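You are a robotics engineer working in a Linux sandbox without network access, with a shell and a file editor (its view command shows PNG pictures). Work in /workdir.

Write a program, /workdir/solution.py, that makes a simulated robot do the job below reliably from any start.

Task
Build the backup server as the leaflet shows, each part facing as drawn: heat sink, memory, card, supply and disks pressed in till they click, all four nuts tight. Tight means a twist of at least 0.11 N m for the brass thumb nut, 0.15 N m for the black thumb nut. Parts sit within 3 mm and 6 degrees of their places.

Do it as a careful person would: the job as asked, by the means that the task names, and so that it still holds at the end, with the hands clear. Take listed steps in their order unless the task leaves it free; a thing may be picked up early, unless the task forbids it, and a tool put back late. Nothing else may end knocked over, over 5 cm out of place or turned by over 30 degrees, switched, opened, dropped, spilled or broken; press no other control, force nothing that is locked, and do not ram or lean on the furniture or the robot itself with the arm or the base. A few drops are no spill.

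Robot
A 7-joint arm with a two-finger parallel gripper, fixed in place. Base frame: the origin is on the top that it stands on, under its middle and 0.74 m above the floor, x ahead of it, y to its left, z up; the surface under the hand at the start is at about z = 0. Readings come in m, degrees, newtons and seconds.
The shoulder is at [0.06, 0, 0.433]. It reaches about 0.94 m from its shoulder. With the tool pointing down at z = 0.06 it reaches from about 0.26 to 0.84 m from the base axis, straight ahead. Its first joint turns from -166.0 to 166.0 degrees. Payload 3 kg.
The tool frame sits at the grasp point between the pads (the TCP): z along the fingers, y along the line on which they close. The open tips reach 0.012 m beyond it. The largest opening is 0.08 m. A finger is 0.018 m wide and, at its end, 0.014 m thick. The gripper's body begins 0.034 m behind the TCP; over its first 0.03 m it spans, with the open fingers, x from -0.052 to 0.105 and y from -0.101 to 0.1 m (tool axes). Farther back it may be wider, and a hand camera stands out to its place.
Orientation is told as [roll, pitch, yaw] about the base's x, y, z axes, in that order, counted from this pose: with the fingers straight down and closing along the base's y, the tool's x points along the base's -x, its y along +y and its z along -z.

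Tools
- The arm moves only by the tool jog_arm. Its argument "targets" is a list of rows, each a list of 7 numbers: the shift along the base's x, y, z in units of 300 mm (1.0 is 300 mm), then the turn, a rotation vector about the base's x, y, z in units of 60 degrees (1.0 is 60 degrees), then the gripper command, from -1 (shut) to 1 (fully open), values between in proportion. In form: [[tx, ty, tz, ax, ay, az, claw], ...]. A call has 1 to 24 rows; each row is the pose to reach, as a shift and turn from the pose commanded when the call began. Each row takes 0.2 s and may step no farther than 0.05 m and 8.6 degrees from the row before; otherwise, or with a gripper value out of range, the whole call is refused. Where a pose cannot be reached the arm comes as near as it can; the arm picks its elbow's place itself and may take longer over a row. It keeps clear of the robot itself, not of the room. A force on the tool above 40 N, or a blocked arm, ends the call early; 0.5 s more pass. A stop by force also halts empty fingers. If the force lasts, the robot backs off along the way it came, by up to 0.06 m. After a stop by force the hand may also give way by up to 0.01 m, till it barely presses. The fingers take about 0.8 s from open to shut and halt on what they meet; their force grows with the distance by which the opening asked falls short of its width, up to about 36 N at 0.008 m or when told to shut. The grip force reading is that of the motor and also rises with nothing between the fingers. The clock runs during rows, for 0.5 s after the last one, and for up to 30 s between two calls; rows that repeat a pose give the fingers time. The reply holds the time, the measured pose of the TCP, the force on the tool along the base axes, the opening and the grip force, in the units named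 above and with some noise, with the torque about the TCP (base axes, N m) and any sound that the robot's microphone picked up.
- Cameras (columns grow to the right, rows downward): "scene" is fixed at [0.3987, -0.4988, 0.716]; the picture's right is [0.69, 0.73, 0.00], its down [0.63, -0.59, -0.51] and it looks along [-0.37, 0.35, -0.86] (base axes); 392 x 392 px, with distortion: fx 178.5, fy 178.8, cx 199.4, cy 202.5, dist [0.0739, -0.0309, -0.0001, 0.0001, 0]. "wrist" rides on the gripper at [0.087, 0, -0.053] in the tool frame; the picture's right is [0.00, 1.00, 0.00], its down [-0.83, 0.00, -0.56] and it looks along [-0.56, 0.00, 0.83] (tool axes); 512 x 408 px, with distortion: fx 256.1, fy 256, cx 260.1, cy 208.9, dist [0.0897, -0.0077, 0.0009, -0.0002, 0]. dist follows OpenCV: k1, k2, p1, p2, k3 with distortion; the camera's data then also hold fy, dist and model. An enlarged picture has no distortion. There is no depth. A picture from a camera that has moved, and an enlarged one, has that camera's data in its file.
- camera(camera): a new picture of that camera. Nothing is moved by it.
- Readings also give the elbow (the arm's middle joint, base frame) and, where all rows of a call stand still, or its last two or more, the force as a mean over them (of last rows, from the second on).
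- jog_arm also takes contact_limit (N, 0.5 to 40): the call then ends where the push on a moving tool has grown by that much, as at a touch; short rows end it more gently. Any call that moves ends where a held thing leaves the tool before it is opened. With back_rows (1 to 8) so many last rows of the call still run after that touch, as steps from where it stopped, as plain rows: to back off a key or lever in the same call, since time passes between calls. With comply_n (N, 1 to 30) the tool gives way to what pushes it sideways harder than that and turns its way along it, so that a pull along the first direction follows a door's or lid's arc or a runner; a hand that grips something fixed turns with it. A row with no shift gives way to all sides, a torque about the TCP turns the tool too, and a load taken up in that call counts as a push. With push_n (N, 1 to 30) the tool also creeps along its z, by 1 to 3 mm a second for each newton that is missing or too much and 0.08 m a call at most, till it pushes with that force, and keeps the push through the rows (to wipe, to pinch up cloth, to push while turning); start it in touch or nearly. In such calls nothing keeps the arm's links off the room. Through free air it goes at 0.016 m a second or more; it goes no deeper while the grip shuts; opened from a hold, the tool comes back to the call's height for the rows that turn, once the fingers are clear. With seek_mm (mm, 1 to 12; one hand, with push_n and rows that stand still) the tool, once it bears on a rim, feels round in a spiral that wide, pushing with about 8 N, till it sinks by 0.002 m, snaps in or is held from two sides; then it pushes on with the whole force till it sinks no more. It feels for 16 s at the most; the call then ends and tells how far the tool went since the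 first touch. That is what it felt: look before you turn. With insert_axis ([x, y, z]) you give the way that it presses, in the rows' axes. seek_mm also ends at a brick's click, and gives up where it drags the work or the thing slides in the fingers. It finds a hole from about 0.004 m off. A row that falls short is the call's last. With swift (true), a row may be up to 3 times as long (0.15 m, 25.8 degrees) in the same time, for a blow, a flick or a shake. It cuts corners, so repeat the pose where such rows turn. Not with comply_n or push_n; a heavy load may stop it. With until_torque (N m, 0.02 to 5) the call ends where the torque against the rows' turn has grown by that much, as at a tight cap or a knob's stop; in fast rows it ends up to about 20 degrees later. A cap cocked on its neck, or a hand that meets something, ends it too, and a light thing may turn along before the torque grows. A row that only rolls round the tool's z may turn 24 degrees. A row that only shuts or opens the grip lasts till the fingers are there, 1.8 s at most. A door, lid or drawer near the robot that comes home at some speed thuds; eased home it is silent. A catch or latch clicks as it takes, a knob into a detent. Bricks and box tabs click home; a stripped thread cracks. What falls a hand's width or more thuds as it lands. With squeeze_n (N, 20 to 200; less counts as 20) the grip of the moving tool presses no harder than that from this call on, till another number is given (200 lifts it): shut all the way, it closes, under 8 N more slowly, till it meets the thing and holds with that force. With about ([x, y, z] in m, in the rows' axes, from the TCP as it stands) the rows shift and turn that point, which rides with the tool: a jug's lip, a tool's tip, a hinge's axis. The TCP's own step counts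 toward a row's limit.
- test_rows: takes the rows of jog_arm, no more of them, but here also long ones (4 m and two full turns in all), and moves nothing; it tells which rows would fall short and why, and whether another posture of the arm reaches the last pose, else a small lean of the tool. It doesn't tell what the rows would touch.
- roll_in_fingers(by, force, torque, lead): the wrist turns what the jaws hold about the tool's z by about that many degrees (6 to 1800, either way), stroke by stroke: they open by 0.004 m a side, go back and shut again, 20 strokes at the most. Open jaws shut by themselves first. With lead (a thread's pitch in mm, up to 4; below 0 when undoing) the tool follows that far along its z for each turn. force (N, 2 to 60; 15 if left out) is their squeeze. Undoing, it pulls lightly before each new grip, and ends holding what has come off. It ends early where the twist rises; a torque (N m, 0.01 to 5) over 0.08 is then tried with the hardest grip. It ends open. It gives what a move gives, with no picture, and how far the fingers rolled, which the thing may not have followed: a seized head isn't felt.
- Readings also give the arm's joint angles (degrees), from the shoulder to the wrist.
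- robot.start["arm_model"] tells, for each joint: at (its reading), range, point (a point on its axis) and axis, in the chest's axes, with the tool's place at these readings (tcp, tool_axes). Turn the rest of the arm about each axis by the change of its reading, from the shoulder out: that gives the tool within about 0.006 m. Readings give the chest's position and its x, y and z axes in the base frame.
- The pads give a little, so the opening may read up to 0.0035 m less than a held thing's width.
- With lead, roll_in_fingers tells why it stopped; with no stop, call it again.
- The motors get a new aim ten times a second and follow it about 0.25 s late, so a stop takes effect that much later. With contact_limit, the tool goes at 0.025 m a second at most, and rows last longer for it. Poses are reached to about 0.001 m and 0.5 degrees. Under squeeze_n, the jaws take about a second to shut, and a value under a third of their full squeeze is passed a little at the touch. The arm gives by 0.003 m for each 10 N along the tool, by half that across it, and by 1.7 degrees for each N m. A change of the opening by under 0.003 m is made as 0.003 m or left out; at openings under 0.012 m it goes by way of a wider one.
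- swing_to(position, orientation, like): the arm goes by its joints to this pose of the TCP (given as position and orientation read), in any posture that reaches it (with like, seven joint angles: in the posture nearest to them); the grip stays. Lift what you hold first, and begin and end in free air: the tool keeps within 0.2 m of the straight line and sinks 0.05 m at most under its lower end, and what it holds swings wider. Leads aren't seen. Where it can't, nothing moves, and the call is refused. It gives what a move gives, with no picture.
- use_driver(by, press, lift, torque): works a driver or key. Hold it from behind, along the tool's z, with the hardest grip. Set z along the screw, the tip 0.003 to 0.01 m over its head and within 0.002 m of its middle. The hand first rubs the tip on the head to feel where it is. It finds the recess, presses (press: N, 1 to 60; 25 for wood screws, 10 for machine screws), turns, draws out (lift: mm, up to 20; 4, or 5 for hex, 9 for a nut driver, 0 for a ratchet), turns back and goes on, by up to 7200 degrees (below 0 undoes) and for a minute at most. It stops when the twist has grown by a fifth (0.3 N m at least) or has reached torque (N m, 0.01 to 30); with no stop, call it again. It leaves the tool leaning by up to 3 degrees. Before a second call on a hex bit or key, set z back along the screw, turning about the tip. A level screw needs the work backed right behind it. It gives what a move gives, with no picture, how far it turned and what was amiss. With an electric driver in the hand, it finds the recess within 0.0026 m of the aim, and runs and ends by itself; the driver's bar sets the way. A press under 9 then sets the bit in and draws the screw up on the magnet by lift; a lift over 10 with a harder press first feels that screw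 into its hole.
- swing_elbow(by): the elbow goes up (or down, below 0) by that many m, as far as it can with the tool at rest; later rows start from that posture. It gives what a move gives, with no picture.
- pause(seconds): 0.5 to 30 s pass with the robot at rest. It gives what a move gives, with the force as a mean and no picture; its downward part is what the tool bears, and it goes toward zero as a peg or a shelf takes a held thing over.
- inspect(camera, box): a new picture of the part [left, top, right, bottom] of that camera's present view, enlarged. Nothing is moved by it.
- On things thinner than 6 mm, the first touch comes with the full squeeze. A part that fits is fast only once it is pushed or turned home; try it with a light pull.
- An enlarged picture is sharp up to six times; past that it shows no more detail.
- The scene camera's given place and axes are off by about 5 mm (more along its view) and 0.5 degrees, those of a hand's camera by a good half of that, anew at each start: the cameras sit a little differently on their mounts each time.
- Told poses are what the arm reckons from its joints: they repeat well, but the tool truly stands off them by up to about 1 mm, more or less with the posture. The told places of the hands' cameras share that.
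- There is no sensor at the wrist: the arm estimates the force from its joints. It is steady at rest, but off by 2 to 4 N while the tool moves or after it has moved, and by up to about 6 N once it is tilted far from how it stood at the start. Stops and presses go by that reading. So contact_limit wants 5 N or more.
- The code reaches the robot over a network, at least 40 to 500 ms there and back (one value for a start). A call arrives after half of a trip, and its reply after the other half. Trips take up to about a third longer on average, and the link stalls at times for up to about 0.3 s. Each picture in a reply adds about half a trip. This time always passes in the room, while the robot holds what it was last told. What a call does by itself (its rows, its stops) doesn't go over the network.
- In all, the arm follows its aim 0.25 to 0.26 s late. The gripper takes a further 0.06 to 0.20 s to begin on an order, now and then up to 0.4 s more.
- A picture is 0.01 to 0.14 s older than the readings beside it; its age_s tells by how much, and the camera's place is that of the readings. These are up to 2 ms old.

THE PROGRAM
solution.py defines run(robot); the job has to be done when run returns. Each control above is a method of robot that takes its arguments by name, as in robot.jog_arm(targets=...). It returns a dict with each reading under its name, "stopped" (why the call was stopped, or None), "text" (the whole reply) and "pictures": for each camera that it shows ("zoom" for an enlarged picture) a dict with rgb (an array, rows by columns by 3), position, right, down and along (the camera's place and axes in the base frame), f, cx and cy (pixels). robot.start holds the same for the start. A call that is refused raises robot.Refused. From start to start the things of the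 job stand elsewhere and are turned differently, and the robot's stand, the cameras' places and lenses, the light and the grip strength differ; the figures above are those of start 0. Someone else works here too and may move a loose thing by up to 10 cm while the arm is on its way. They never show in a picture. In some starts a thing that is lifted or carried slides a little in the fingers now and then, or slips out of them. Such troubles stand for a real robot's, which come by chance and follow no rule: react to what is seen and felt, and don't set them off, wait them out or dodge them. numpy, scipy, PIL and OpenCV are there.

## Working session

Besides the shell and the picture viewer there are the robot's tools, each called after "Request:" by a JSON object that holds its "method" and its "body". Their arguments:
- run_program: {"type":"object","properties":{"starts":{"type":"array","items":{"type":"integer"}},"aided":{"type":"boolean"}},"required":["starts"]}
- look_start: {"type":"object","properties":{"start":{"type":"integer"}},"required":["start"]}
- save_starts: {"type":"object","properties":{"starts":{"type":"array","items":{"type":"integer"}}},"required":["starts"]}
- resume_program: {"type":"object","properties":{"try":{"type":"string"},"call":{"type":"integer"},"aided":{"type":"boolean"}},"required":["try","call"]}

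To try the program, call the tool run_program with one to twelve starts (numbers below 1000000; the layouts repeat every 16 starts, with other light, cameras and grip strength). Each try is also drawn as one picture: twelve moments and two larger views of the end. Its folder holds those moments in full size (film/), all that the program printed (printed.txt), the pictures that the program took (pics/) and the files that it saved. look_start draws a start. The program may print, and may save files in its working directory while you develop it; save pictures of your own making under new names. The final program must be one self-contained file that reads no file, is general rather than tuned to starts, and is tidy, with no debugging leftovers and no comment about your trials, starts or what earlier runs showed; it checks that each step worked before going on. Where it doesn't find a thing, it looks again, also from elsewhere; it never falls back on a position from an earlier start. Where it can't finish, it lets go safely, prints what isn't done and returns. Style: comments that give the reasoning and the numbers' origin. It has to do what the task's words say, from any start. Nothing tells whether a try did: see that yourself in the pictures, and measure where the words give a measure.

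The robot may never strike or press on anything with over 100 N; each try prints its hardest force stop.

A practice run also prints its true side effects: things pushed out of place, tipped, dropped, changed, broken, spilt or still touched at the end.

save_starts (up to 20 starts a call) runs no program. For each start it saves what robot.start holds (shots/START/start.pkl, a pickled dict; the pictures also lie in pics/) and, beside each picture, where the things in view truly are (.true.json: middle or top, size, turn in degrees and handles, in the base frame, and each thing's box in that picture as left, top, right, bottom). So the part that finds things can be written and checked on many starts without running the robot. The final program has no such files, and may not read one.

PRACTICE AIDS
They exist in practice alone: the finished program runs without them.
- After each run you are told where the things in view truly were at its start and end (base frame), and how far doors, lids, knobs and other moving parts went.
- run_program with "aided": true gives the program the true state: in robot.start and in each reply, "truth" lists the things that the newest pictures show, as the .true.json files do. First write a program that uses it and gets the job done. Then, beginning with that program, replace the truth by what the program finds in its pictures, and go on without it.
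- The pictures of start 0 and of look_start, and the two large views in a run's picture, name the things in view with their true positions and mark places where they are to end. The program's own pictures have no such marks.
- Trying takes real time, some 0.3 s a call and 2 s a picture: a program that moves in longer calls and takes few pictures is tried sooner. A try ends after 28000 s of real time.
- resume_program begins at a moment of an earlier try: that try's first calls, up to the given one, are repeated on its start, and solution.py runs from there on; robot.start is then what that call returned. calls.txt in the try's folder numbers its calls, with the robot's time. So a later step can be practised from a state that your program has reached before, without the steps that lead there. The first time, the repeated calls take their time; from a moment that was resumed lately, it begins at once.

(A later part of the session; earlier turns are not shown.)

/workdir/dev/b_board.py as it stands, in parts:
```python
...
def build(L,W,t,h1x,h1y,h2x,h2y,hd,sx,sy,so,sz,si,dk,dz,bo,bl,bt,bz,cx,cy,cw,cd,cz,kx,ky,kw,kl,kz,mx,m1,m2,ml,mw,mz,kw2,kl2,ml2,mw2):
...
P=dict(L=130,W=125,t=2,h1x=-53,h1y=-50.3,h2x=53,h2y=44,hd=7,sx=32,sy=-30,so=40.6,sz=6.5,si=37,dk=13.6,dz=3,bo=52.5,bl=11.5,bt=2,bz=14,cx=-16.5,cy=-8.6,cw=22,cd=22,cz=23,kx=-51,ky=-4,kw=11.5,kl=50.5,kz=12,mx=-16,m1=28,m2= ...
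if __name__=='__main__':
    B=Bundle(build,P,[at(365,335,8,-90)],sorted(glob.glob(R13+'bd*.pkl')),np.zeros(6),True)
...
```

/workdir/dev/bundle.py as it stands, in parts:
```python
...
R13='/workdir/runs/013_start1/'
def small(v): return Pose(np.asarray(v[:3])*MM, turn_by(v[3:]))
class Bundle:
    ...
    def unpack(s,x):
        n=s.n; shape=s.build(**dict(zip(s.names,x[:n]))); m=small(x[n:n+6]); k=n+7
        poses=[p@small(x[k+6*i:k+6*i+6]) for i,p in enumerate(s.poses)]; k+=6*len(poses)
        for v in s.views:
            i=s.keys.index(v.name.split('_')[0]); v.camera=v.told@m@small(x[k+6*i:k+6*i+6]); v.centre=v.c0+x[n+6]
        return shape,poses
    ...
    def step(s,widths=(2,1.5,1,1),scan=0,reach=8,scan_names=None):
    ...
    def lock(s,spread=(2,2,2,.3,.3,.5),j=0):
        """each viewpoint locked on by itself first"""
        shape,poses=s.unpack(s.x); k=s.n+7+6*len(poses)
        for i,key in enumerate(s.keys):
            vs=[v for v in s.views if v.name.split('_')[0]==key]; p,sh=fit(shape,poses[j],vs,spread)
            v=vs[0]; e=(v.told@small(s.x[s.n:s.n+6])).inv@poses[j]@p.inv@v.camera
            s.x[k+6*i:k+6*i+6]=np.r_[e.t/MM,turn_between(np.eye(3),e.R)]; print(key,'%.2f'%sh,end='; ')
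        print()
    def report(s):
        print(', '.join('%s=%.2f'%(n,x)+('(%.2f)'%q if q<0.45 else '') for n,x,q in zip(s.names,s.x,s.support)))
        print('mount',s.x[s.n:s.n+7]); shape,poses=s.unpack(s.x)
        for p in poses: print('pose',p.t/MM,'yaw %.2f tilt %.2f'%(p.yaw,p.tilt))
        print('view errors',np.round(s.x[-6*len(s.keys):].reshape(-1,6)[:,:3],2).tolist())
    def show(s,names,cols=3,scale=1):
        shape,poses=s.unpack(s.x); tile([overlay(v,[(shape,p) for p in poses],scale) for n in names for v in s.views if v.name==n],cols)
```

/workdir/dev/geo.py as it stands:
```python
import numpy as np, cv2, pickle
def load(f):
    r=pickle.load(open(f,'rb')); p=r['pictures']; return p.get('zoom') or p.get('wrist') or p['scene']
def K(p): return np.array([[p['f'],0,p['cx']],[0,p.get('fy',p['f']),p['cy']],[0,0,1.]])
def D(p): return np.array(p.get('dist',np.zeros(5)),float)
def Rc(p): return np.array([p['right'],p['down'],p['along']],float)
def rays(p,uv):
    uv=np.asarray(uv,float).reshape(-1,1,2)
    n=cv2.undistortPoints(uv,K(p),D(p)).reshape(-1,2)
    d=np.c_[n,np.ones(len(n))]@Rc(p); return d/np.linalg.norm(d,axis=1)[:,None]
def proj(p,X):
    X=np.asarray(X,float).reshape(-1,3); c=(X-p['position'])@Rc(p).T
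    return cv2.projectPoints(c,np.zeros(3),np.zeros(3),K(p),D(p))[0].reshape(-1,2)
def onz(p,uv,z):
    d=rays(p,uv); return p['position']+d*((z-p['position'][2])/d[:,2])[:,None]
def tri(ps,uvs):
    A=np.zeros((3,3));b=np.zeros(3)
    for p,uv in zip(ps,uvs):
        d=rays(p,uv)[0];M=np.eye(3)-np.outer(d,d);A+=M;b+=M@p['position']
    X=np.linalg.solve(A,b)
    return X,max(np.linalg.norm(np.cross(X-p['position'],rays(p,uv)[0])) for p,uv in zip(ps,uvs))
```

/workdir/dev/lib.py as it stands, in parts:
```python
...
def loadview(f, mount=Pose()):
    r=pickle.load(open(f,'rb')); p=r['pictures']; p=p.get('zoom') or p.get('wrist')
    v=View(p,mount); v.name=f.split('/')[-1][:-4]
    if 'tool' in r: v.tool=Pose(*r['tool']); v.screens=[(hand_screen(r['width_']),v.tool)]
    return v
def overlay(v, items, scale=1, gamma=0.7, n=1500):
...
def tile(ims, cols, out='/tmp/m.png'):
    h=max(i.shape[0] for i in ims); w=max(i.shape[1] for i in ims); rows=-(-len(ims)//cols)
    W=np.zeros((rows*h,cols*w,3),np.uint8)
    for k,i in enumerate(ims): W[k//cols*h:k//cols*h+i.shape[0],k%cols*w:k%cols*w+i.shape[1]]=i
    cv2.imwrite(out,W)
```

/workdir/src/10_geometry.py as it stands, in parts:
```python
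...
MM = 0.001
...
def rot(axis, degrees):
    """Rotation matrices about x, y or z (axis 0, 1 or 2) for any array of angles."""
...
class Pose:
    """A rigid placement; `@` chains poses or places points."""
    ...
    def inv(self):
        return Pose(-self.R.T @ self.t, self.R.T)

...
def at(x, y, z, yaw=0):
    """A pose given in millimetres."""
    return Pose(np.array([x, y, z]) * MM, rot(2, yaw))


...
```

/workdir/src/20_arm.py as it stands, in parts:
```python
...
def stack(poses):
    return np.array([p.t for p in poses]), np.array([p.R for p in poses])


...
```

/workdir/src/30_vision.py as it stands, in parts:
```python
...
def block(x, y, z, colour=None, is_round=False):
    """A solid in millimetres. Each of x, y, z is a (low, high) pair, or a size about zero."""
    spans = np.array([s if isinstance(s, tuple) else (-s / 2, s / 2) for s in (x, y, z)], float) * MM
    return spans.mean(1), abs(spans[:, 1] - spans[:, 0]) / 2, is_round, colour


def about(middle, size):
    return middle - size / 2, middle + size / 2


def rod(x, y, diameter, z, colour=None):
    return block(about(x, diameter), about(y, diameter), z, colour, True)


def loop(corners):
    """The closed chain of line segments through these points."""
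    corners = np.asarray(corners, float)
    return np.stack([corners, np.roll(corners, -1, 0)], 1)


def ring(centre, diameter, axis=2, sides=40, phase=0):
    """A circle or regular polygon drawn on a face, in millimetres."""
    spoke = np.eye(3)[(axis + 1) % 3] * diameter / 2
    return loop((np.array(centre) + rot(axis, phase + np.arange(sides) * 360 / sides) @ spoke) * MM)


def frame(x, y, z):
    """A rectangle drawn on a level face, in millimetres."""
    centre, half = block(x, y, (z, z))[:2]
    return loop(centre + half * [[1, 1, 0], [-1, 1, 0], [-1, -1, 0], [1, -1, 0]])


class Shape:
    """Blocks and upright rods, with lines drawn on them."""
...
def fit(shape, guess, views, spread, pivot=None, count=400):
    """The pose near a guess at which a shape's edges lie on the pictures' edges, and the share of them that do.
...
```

View /tmp/m.png

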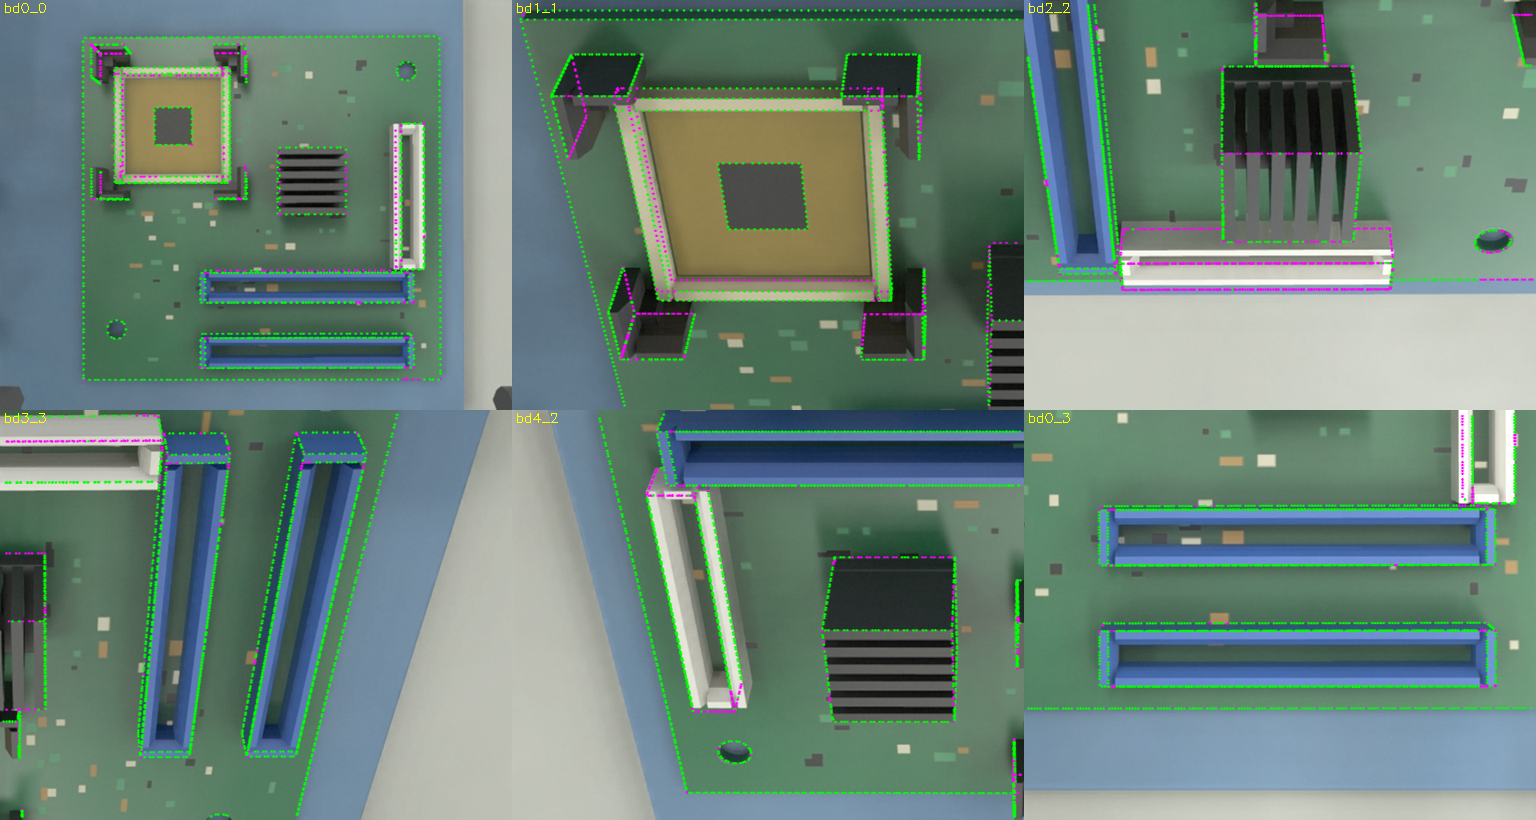

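```bash
cd /workdir/dev; cat > b_board2.py <<'E'
from b_board import *
P.update(t=3,h1y=-50,hd=6.8,so=41.4,sz=6,si=38,dz=3.2,bo=53.2,bl=11,bt=1.7,bz=15,cx=-17,cy=-9,kx=-51.5,kw=11,kl=51,kz=11,kw2=7.8,kl2=47.6,m2=51,ml=75.2,mw=10.6,mz=10,ml2=71.8,mw2=7.2)
B=Bundle(build,P,[at(365,335,8,-90)],sorted(glob.glob(R13+'bd*.pkl')),np.array([0.5,-.8,2,.05,-.3,0]),True,fixed=('L','W'))
B.lock((1,1,1,.1,.1,.2))
for i in range(4): print(B.step((1.5,1,1),scan=0.5*(i==1)))
B.report(); B.show(['bd1_1','bd2_2','bd0_2'])
E
time python3 b_board2.py
```

```text
bd0 0.69; bd1 0.66; bd2 0.69; bd3 0.69; bd4 0.72; 
0.8249814745836698
0.8294374667730663
0.8288980727218291
0.828621857505828
L=130.00(0.00), W=125.00(0.00), t=2.94, h1x=-53.02, h1y=-49.80, h2x=52.92, h2y=44.08, hd=6.80, sx=32.01, sy=-30.02, so=41.41, sz=5.99, si=37.14, dk=13.65, dz=3.25, bo=53.26, bl=11.06, bt=1.56, bz=14.94, cx=-17.00, cy=-8.99, cw=21.97, cd=22.06, cz=22.95, kx=-52.02, ky=-3.99, kw=10.57, kl=51.29, kz=10.02, mx=-15.99, m1=28.04, m2=51.06, ml=75.19, mw=10.55, mz=9.98, kw2=7.27, kl2=47.89, ml2=71.91, mw2=7.28
mount [ 0.698 -0.992 -0.196 -0.005 -0.375  0.062 -0.172]
pose [365.107 335.369   8.   ] yaw -90.10 tilt 0.00
view errors [[-0.22, 0.16, 0.08], [0.04, -0.22, 0.02], [0.07, 0.06, -0.04], [0.11, -0.01, -0.21], [-0.0, 0.0, 0.09]]
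real	0m3.782s
user	0m4.751s
sys	0m0.171s
```

View /tmp/m.png

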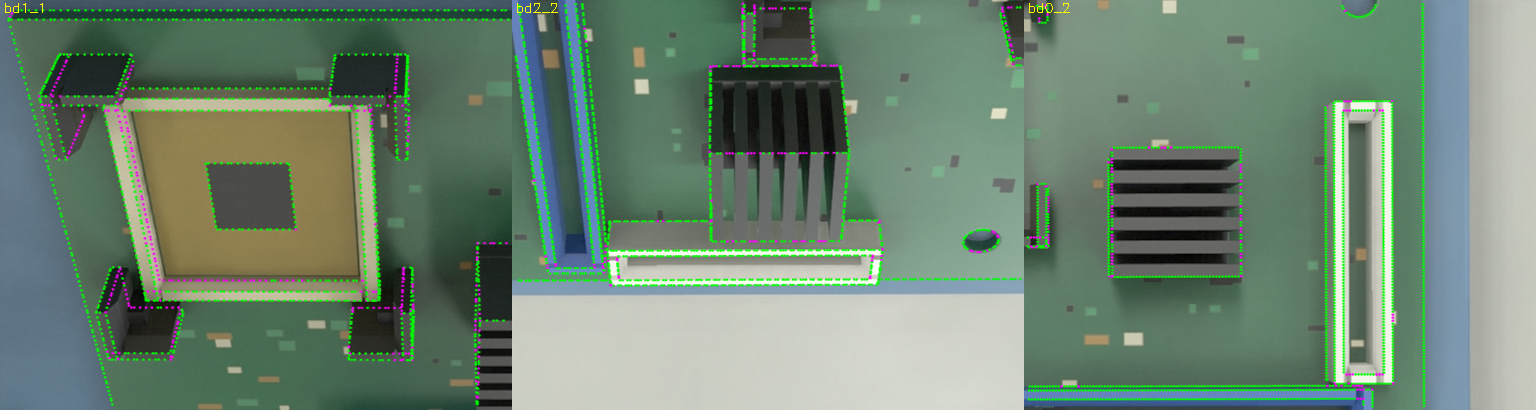

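```bash
cd /workdir/dev; cat > b_parts.py <<'E'
from bundle import *
M=np.array([0.698,-0.992,-0.196,-0.005,-0.375,0.062]); PIX=-0.17
ims=[]
def go(build,P,poses,pat,show,fixed=(),scan=1.5,pose_sig=(3,3,.001,.001,.001,2),lock=(1.5,1.5,.5,.1,.1,1)):
    fs=sorted(sum((glob.glob(R13+p+'.pkl') for p in pat),[]))
    B=Bundle(build,P,poses,fs,M,fixed=fixed,pose_sig=pose_sig,view_sig=(.25,.25,.25,.03,.03,.03),pix=PIX)
    shape,ps=B.unpack(B.x)
    B.poses=[fit(shape,p,B.views,lock)[0] for p in ps]
    B.poses=[Pose([p.t[0],p.t[1],q.t[2]],rot(2,p.yaw) if q.tilt<1 else p.R) for p,q in zip(B.poses,poses)]
    for i in range(5): s=B.step((3,2,1.5,1) if i<2 else (1.5,1,1),scan=scan*(i in (0,2)),reach=20 if i<3 else 8)
    print('---',build.__name__,'%.2f'%s); B.report()
    shape,ps=B.unpack(B.x); ims.extend(overlay(v,[(shape,p) for p in ps]) for n in show for v in B.views if v.name==n)
def sink(L,W,H,b,ft,fl,span): return Shape([block(L,W,(0,b),'c')]+[block(fl,about(span*(i/11-.5),ft),(b,H),'c') for i in range(12)])
def cpu(L,t,l,H,z0): return Shape([block(L,L,(z0,t),'g'),block(l,l,(t,H),'w'),block(22,22,(-8,0))])
def memory(L,t,H,cw,ct,c0,c1,pitch): return Shape([block(L,t,(0,H),'g')]+[block(about(pitch*(i-1.5),cw),ct,(c0,c1),'k') for i in range(4)]+[block(75,10.5,(0,7))])
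def card(L,t,H,pw,p0,p1,pz0,pz1,ct,c0,c1,cz0,cz1): return Shape([block(t,L,(0,H),'r'),block(pw,(p0,p1),(pz0,pz1),'w'),block(ct,(c0,c1),(cz0,cz1),'k'),block(10.5,51,(0,7))])
def supply(L,W,H,l0,l1,lw): return Shape([block(L,W,(0,H),'k')],[frame((l0,l1),lw,H)])
def fan(T,W,H,d,hz,hd,hx): return Shape([block(T,W,(0,H),'k'),block(22,57,(0,10))],[ring((s*T/2,0,hz),d,0) for s in (1,-1)]+[ring((s*hx,0,hz),hd,0) for s in (1,-1)])
def bar(W,L,H,hy,hd): return Shape([block(W,L,(0,H),'y')],[ring((0,s*hy,H),hd) for s in (1,-1)])
def brass(D,H,d,h,hd): return Shape([rod(0,0,D,(h,H),'y'),rod(0,0,d,(0,h),'y')],[ring((0,0,H),hd),ring((0,0,0),hd)])
def black(D,H,d,h,hd): return brass(D,H,d,h,hd)
def disk(L,T,H,cap,t0,t1,tt,TH,lw,l0,l1): return Shape([block(L,T,(0,cap),'w'),block(L,T,(cap,H),'b'),block((t0,t1),tt,(H,TH),'b'),block(78,20,(0,20))],[loop(np.array([[-lw/2,s*T/2,l0],[lw/2,s*T/2,l0],[lw/2,s*T/2,l1],[-lw/2,s*T/2,l1]])*MM) for s in (1,-1)])
if __name__=='__main__':
  w=sys.argv[1]
  if 'a' in w:
    go(sink,dict(L=46,W=46,H=32,b=5,ft=1.7,fl=46,span=44.3),[at(210,295,8,-90)],['hs?_0'],['hs2_0'],scan=0.7)
    go(cpu,dict(L=34,t=1.6,l=32,H=6,z0=0),[at(210,365,16,-90)],['hs?_1'],['hs3_1'],scan=0.7)
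    go(memory,dict(L=68,t=1.6,H=30,cw=12,ct=3.4,c0=10,c1=26,pitch=16),[at(410,195,8,-90),at(360,195,8,-90)],['mc?_0'],['mc1_0'],scan=2)
    go(card,dict(L=44,t=1.6,H=46,pw=14,p0=-21,p1=-3,pz0=30,pz1=43,ct=3.6,c0=1,c1=17,cz0=14,cz1=30),[at(295,195,8,-90)],['mc?_1'],['mc2_1'],scan=2.5)
    go(brass,dict(D=17,H=22,d=11,h=12,hd=5),[at(205,230,8,-90)],['hs?_2'],['hs1_2'])
    go(black,dict(D=22,H=18,d=12,h=7,hd=6),[at(246,-429,8,-90)],['ps?_2'],['ps1_2'])
  if 'b' in w:
    go(supply,dict(L=110,W=44,H=40,l0=-50,l1=6,lw=32),[at(187,-298,8,-90)],['ps?_0'],['ps1_0'],scan=2)
    go(fan,dict(T=15,W=50,H=50,d=45,hz=25,hd=19,hx=6.5),[at(275,-255,8,-90),at(275,-310,8,-90)],['ps?_1'],['ps2_1'],scan=2)
    go(bar,dict(W=16,L=202,H=10,hy=94,hd=8),[at(325,-468,8,-90)],['dk?_2','ps?_2'],['dk0_2'],scan=2)
    go(disk,dict(L=70,T=12,H=102,cap=96,t0=4,t1=34,tt=10,TH=120,lw=58,l0=25,l1=88),[at(x,y,8,-90) for x in (345,391) for y in (-380,-275)],['dk?_0','dk?_1'],['dk1_0','dk1_1','dk2_1'],scan=4)
  tile(ims,3)
E
time python3 b_parts.py a | grep -v -e mount -e 'view err'
```

```text
--- sink 0.89
L=45.79, W=45.55, H=31.93, b=5.51, ft=1.77, fl=46.10, span=44.44
pose [210.068 295.44    8.   ] yaw -90.11 tilt 0.00
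--- cpu 0.74
L=33.49, t=1.49, l=32.34, H=6.12, z0=-0.03
pose [210.245 365.435  16.   ] yaw -90.11 tilt 0.00
--- memory 0.76
L=67.93, t=1.53, H=30.04, cw=12.06, ct=3.72, c0=11.07, c1=27.21, pitch=16.00
pose [410.169 195.19    8.   ] yaw -90.11 tilt 0.00
pose [360.129 195.279   8.   ] yaw -90.10 tilt 0.00
--- card 0.82
L=44.03, t=1.69, H=46.17, pw=13.79, p0=-21.81, p1=-3.08, pz0=28.33, pz1=43.87, ct=1.93, c0=-0.33, c1=15.94, cz0=13.28, cz1=30.28
pose [295.141 195.457   8.   ] yaw -90.25 tilt 0.00
--- brass 0.77
D=19.04, H=22.16, d=12.81, h=12.16, hd=5.54
pose [204.918 230.435   8.   ] yaw -90.23 tilt 0.00
--- black 0.84
D=24.00, H=18.20, d=13.62, h=8.18, hd=6.57
pose [ 246.134 -428.757    8.   ] yaw -89.42 tilt 0.00
real	0m4.502s
user	0m7.762s
sys	0m0.218s
```

View /tmp/m.png

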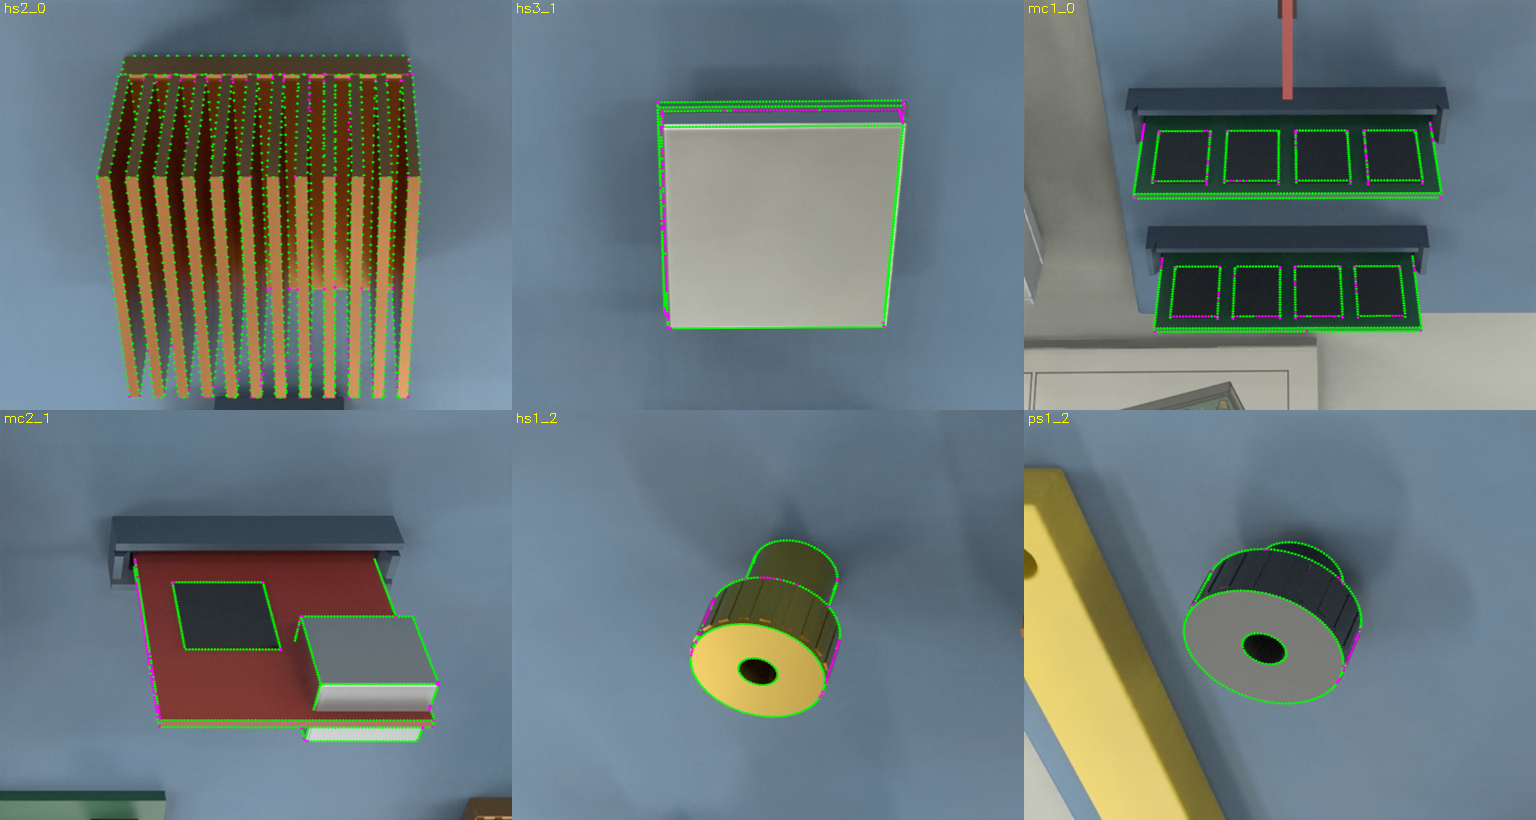

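```bash
cd /workdir/dev; sed -i "s/ct=3.6,c0=1,c1=17,cz0=14,cz1=30),\[at(295,195,8,-90)\],\['mc?_1'\],\['mc2_1'\],scan=2.5/ct=3.7,c0=0,c1=16,cz0=14.2,cz1=31),[at(295,195,8,-90)],['mc?_1'],['mc2_1'],scan=0.5/" b_parts.py; python3 b_parts.py a | grep -A1 -e '- card'; time python3 b_parts.py b | grep -v -e mount -e 'view err'
```

```text
--- card 0.79
L=44.03, t=1.69, H=46.16, pw=13.81, p0=-21.81, p1=-3.08, pz0=28.32, pz1=43.86, ct=3.72, c0=-0.00, c1=16.17, cz0=14.26, cz1=31.15
--- supply 0.79
L=108.97, W=43.16, H=39.75, l0=-49.68, l1=5.73, lw=32.19
pose [ 187.432 -297.6      8.   ] yaw -90.14 tilt 0.00
--- fan 0.83
T=15.15, W=50.06, H=50.23, d=45.77, hz=25.20, hd=19.00(0.00), hx=6.50(0.00)
pose [ 275.457 -254.979    8.   ] yaw -90.13 tilt 0.00
pose [ 275.329 -309.985    8.   ] yaw -90.10 tilt 0.00
--- bar 0.92
W=15.94, L=202.25, H=9.48, hy=90.19, hd=7.64
pose [ 325.14  -467.985    8.   ] yaw -90.11 tilt 0.00
--- disk 0.69
L=69.65, T=11.75, H=100.01, cap=94.72, t0=3.12, t1=32.52, tt=9.70, TH=119.51, lw=59.07, l0=22.98(0.44), l1=86.67
pose [ 345.281 -379.633    8.   ] yaw -90.06 tilt 0.00
pose [ 345.583 -274.671    8.   ] yaw -90.24 tilt 0.00
pose [ 391.203 -379.702    8.   ] yaw -90.12 tilt 0.00
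pose [ 391.419 -274.732    8.   ] yaw -90.15 tilt 0.00
real	0m5.555s
user	0m8.665s
sys	0m0.260s
```

View /tmp/m.png

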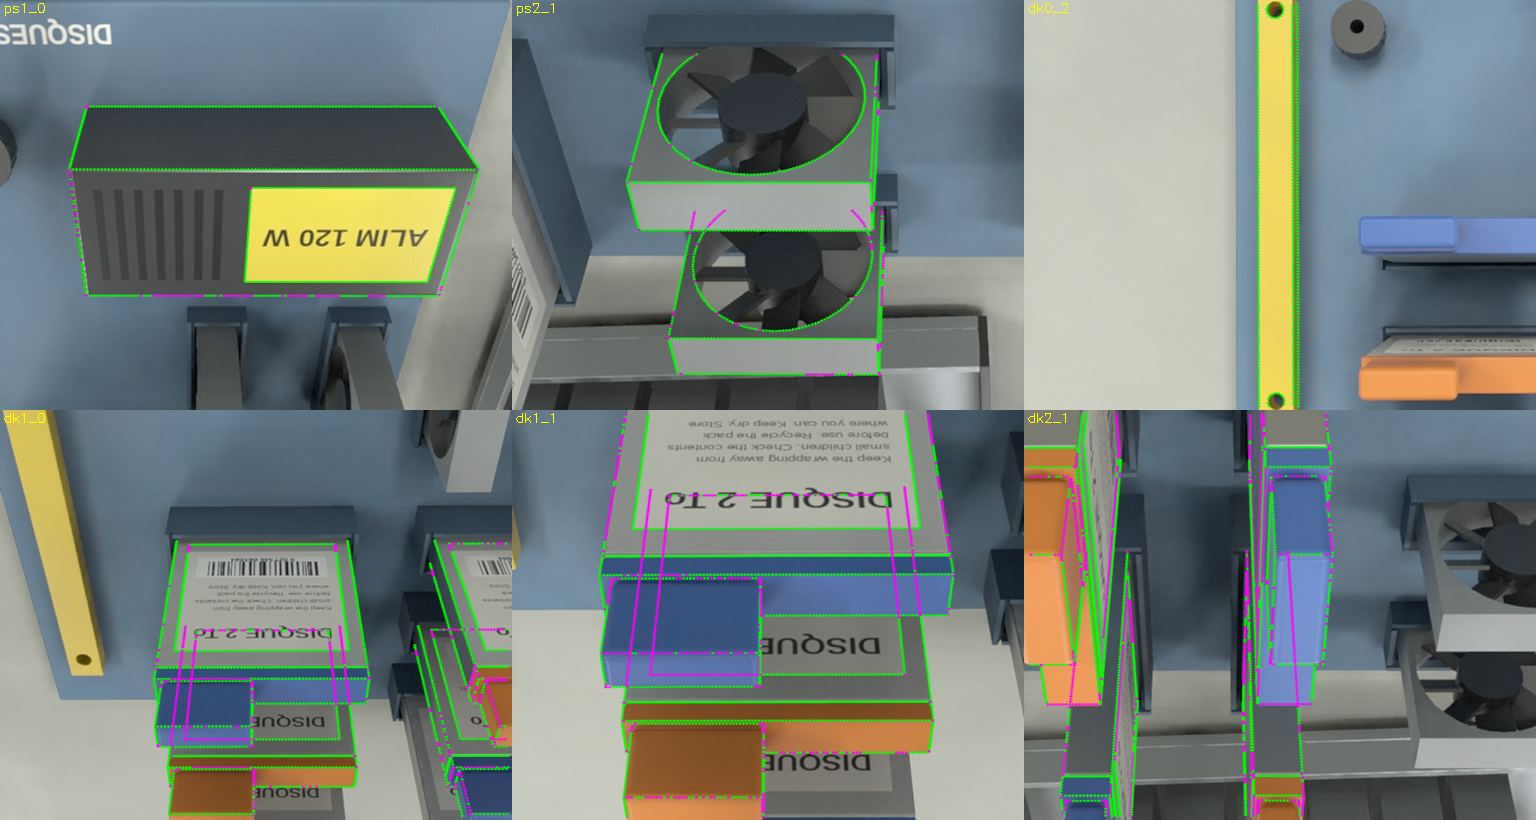

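```bash
cd /workdir/dev; cat > b_ch.py <<'E'
from b_parts import *
def chassis(L,W,wt,H,f,bx,by,sh,sd,std,stz,px,py,pl,pw,pz,pt,fx,f1,f2,fw,fl,fz,ft,dx,dy,dp,dl,dw,dz,dt,qx,q1,q2,qd,qz,qtd,qtz):
    s=[block(L,W,(0,f),'w')]
    def walls(x,y,l,w,z,t):
        return [block(about(x+a*(l-t)/2,t),about(y,w),(f,z),'w') for a in (1,-1)]+[block(about(x,l),about(y+a*(w-t)/2,t),(f,z),'w') for a in (1,-1)]
    s+=[block(about(a*(L-wt)/2,wt),W,(0,H),'w') for a in (1,-1)]+[block(L,about(a*(W-wt)/2,wt),(0,H),'w') for a in (1,-1)]
    s[0]=block(L,W,(0,f))
    lines=[frame(L-2*wt,W-2*wt,f)]
    def pocket(x,y,l,w,z,t):
        s.append(block(about(x,l),about(y,w),(f,z),'k')); lines.append(frame(about(x,l-2*t),about(y,w-2*t),z))
    pocket(px,py,pl,pw,pz,pt); pocket(fx,f1,fw,fl,fz,ft); pocket(fx,f2,fw,fl,fz,ft)
    for i in range(6): pocket(dx,dy+dp*(i-2.5),dl,dw,dz,dt)
    for a,b in itertools.product((-53,53),(-50,44)):
        lines.append(ring((bx+a,by+b,sh),sd,sides=6,phase=PH)); 
    for a,b in ((-53,-50),(53,44)): s.append(rod(bx+a,by+b,std,(sh,stz),'w'))
    for q in (q1,q2):
        s.append(rod(qx,q,qtd,(qz,qtz),'w')); s.append(rod(qx,q,qd*.86,(f,qz)))
        top=ring((qx,q,qz),qd,sides=6,phase=PH); lines.append(top); lines.append(np.stack([top[:,0],top[:,0]*[1,1,0]+[0,0,f*MM]],1))
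    return Shape(s,lines)
PH=30
PC=dict(L=310,W=219,wt=2,H=18,f=3,bx=-84,by=-33,sh=9,sd=11.5,std=5,stz=24,px=-86,py=76,pl=117.2,pw=51.2,pz=17,pt=1.65,fx=11.5,f1=-52,f2=53,fw=22.4,fl=57.4,fz=25,ft=1.65,dx=98,dy=0,dp=26,dl=79,dw=21,dz=61,dt=1.65,qx=75,q1=-90,q2=90,qd=11.5,qz=103,qtd=6,qtz=129)
if __name__=='__main__':
    fs=sorted(glob.glob(R13+'c[lr]?_?.pkl'))
    B=Bundle(chassis,PC,[at(320.2,-34.8,0,-87.1)],fs,M,pose_sig=(1,1,.001,.001,.001,.5),view_sig=(.25,.25,.25,.03,.03,.03),pix=PIX)
    shape,ps=B.unpack(B.x)
    from ortho import ortho
    from geo import load
    B.show(['cl0_0','cl0_1','cl1_1','cr0_0','cr2_0','cr1_0'])
E
python3 b_ch.py
```

```text
(no output)
```

View /tmp/m.png

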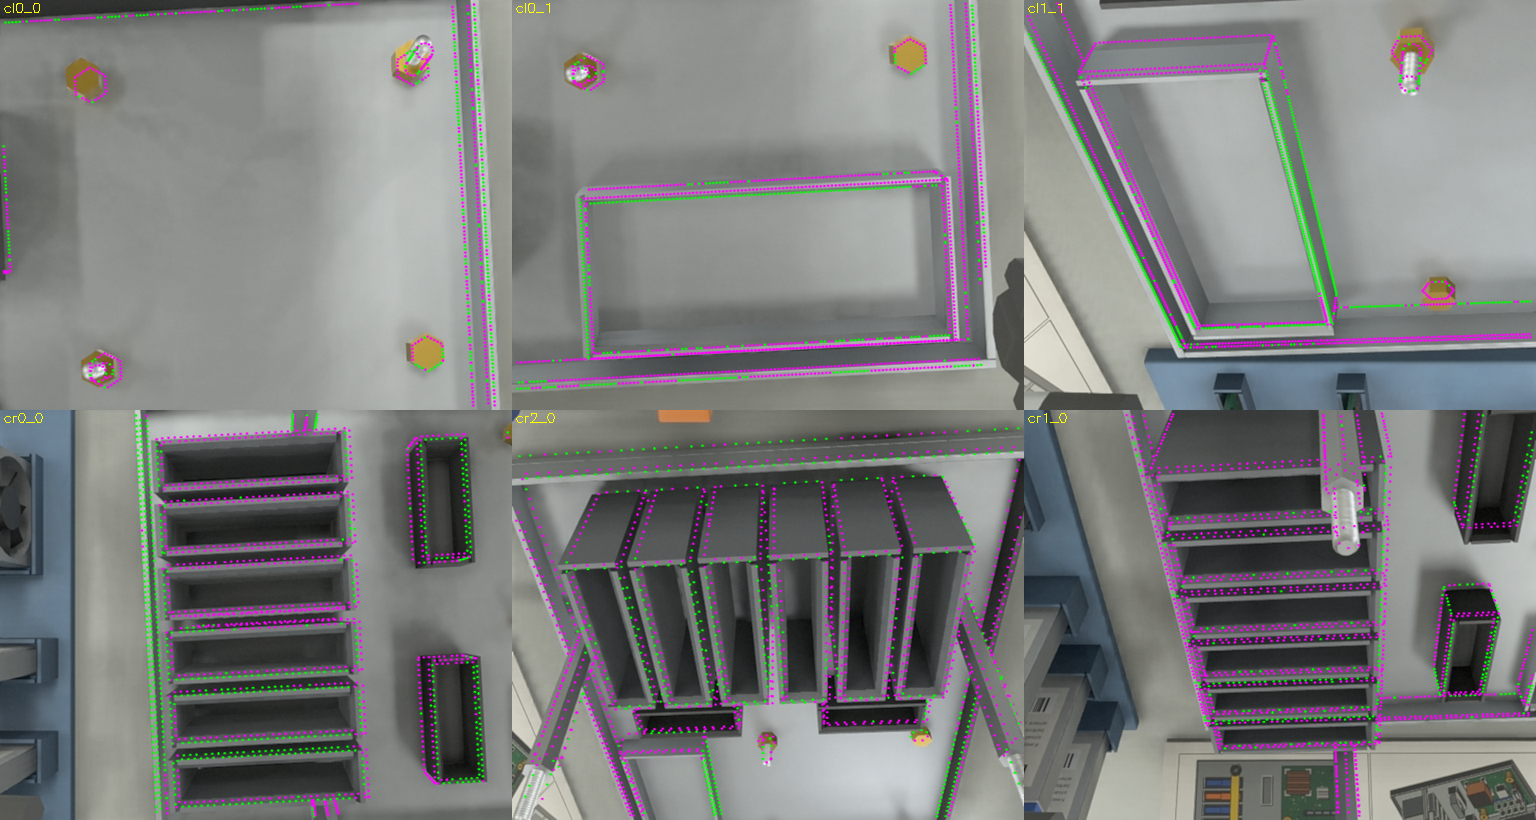

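```bash
cd /workdir/dev; cat > b_ch2.py <<'E'
from b_ch import *
fs=sorted(glob.glob(R13+'c[lr]?_?.pkl'))
ch=at(320.2,-34.8,0,-87.1)
V=[loadview(f,small(M)) for f in fs]
full=chassis(**PC)
def sub(name,shape,x,y,pat):
    vs=[v for v in V if any(v.name.startswith(p[:2]) and v.name.endswith(p[2]) for p in pat)]
    p,s=fit(shape,ch@at(x,y,0),vs,(1.5,1.5,2,.01,.01,.3),count=1500); q=ch.inv@p; print(name,q.t/MM,'%.2f %.2f'%(q.yaw,s))
pk=lambda l,w,z,t: Shape([block(l,w,(3,z),'k')],[frame(l-2*t,w-2*t,z)])
sub('supply',pk(117.2,51.2,17,1.65),-86,76,['cl1'])
sub('fan+',pk(22.4,57.4,25,1.65),11.5,53,['cl2','cr0'])
sub('fan-',pk(22.4,57.4,25,1.65),11.5,-52,['cl3','cr0'])
for w,l in ((21,79),(22,79),(23,80),(22,78)):
  cage=Shape([block(l,about(26*(i-2.5),w),(3,61),'k') for i in range(6)],[frame(l-3.3,about(26*(i-2.5),w-3.3),61) for i in range(6)])
  sub('cage %s %s'%(w,l),cage,98,0,['cr0'])
hexa=Shape([block(1,1,(0,1))],[ring((0,0,9),11.5,sides=6,phase=30)])
for a,b in itertools.product((-137,-31),(-83,11)): sub('hex',hexa,a,b,['cl0','cl1'])
post=Shape([rod(0,0,6,(103,129),'w')],[ring((0,0,103),11.5,sides=6,phase=30)])
sub('post',post,75,90,['cr1']);sub('post',post,75,-90,['cr2'])
from geo import tri,load
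L=lambda n: load(R13+n+'.pkl')
print('post tip-',ch.inv@tri([L('cr1_0'),L('cr2_2')],[(833-512,137),(1304-1024,730-410)])[0]/MM)
print('hex top-',ch.inv@tri([L('cr1_0'),L('cr2_2')],[(831-512,83),(1252-1024,591-410)])[0]/MM)
print('stud tip',ch.inv@tri([L('cl0_0'),L('cl1_0'),L('cl2_0')],[(424,42),(898-512,341),(1079-1024,117)])[0]/MM)
print('tray corner',ch.inv@tri([L('cl0_1'),L('cl1_1'),L('cl2_1')],[(483,776-410),(665-512,767-410),(1524-1024,433-410)])[0]/MM)
E
python3 b_ch2.py
```

```text
supply [-85.302  74.184   5.013] -0.02 0.60
fan+ [11.808 51.164  7.003] -0.03 0.55
fan- [ 10.998 -48.855   3.191] 0.05 0.37
cage 21 79 [99.915  1.525  2.012] 0.06 0.56
cage 22 79 [99.89   1.694  1.909] 0.11 0.45
cage 23 80 [100.608   0.557   2.021] 0.09 0.46
cage 22 78 [99.838  1.599  2.15 ] 0.00 0.43
hex [-135.302  -83.801   -1.208] -0.01 0.45
hex [-135.321   10.226    6.101] -0.03 0.62
hex [-29.379 -83.834   5.886] 0.02 0.61
hex [-29.316  10.35    5.783] 0.00 0.51
post [75.751 91.211  0.472] 0.04 0.36
post [ 75.849 -88.496   0.855] -0.03 0.37
post tip- [ 76.318 -88.595 132.324]
hex top- [ 75.618 -89.212 109.686]
stud tip [-135.036  -82.962   30.318]
tray corner [-155.118  108.347   23.611]
```

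```bash
cd /workdir/dev; cat > b_ch3.py <<'E'
from b_ch import *
fs=sorted(glob.glob(R13+'c[lr]?_?.pkl'))
PC.update(H=23.5,f=8,bx=-82.3,by=-33.8,sh=15,stz=29.5,px=-85.3,py=74.2,pz=22,fx=11.7,f1=-48.8,f2=51.2,fz=32,dx=99.8,dy=1.2,dl=78,dw=20.5,dz=63,qx=75.8,q1=-88.8,q2=91.2,qz=109.5,qtz=130)
B=Bundle(chassis,PC,[at(320.2,-34.8,0,-87.1)],fs,M,pose_sig=(1,1,.001,.001,.001,.5),view_sig=(.25,.25,.25,.03,.03,.03),pix=PIX,fixed=('pt','ft','dt'))
for i in range(6): print(B.step((2,1.5,1),scan=[1.5,0,1.5,0,1,0][i],reach=12),end=' ')
B.report()
B.show(['cl0_0','cl2_1','cl1_1','cr0_0','cr2_0','cr2_2'])
E
time python3 b_ch3.py
```

```text
0.7792396523274701 0.7891888301901916 0.7890261593701556 0.7888183221638517 0.7883991936583783 0.788918711565226 L=309.81, W=218.31, wt=2.71, H=21.84, f=8.01, bx=-81.99, by=-33.68, sh=15.01, sd=11.98, std=4.92, stz=28.40, px=-84.98, py=74.33, pl=117.38, pw=51.37, pz=22.11, pt=1.65(0.00), fx=12.05, f1=-48.71, f2=51.29, fw=22.27, fl=57.25, fz=32.02, ft=1.65(0.00), dx=100.00, dy=1.30, dp=26.00, dl=79.02, dw=21.15, dz=63.10, dt=1.65(0.00), qx=76.05, q1=-88.68, q2=91.25, qd=12.10, qz=108.78, qtd=5.97, qtz=129.29
mount [ 0.698 -0.992 -0.196 -0.005 -0.375  0.062 -0.17 ]
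pose [320.257 -34.585   0.   ] yaw -87.09 tilt 0.00
view errors [[-0.24, 0.33, 0.02], [0.1, -0.12, 0.18], [0.26, 0.08, -0.14], [-0.02, -0.1, -0.07], [-0.14, -0.04, 0.01], [0.08, -0.27, -0.1], [0.0, 0.04, -0.06], [-0.04, -0.11, -0.08], [-0.07, 0.29, 0.07]]
real	0m6.708s
user	0m7.742s
sys	0m0.185s
```

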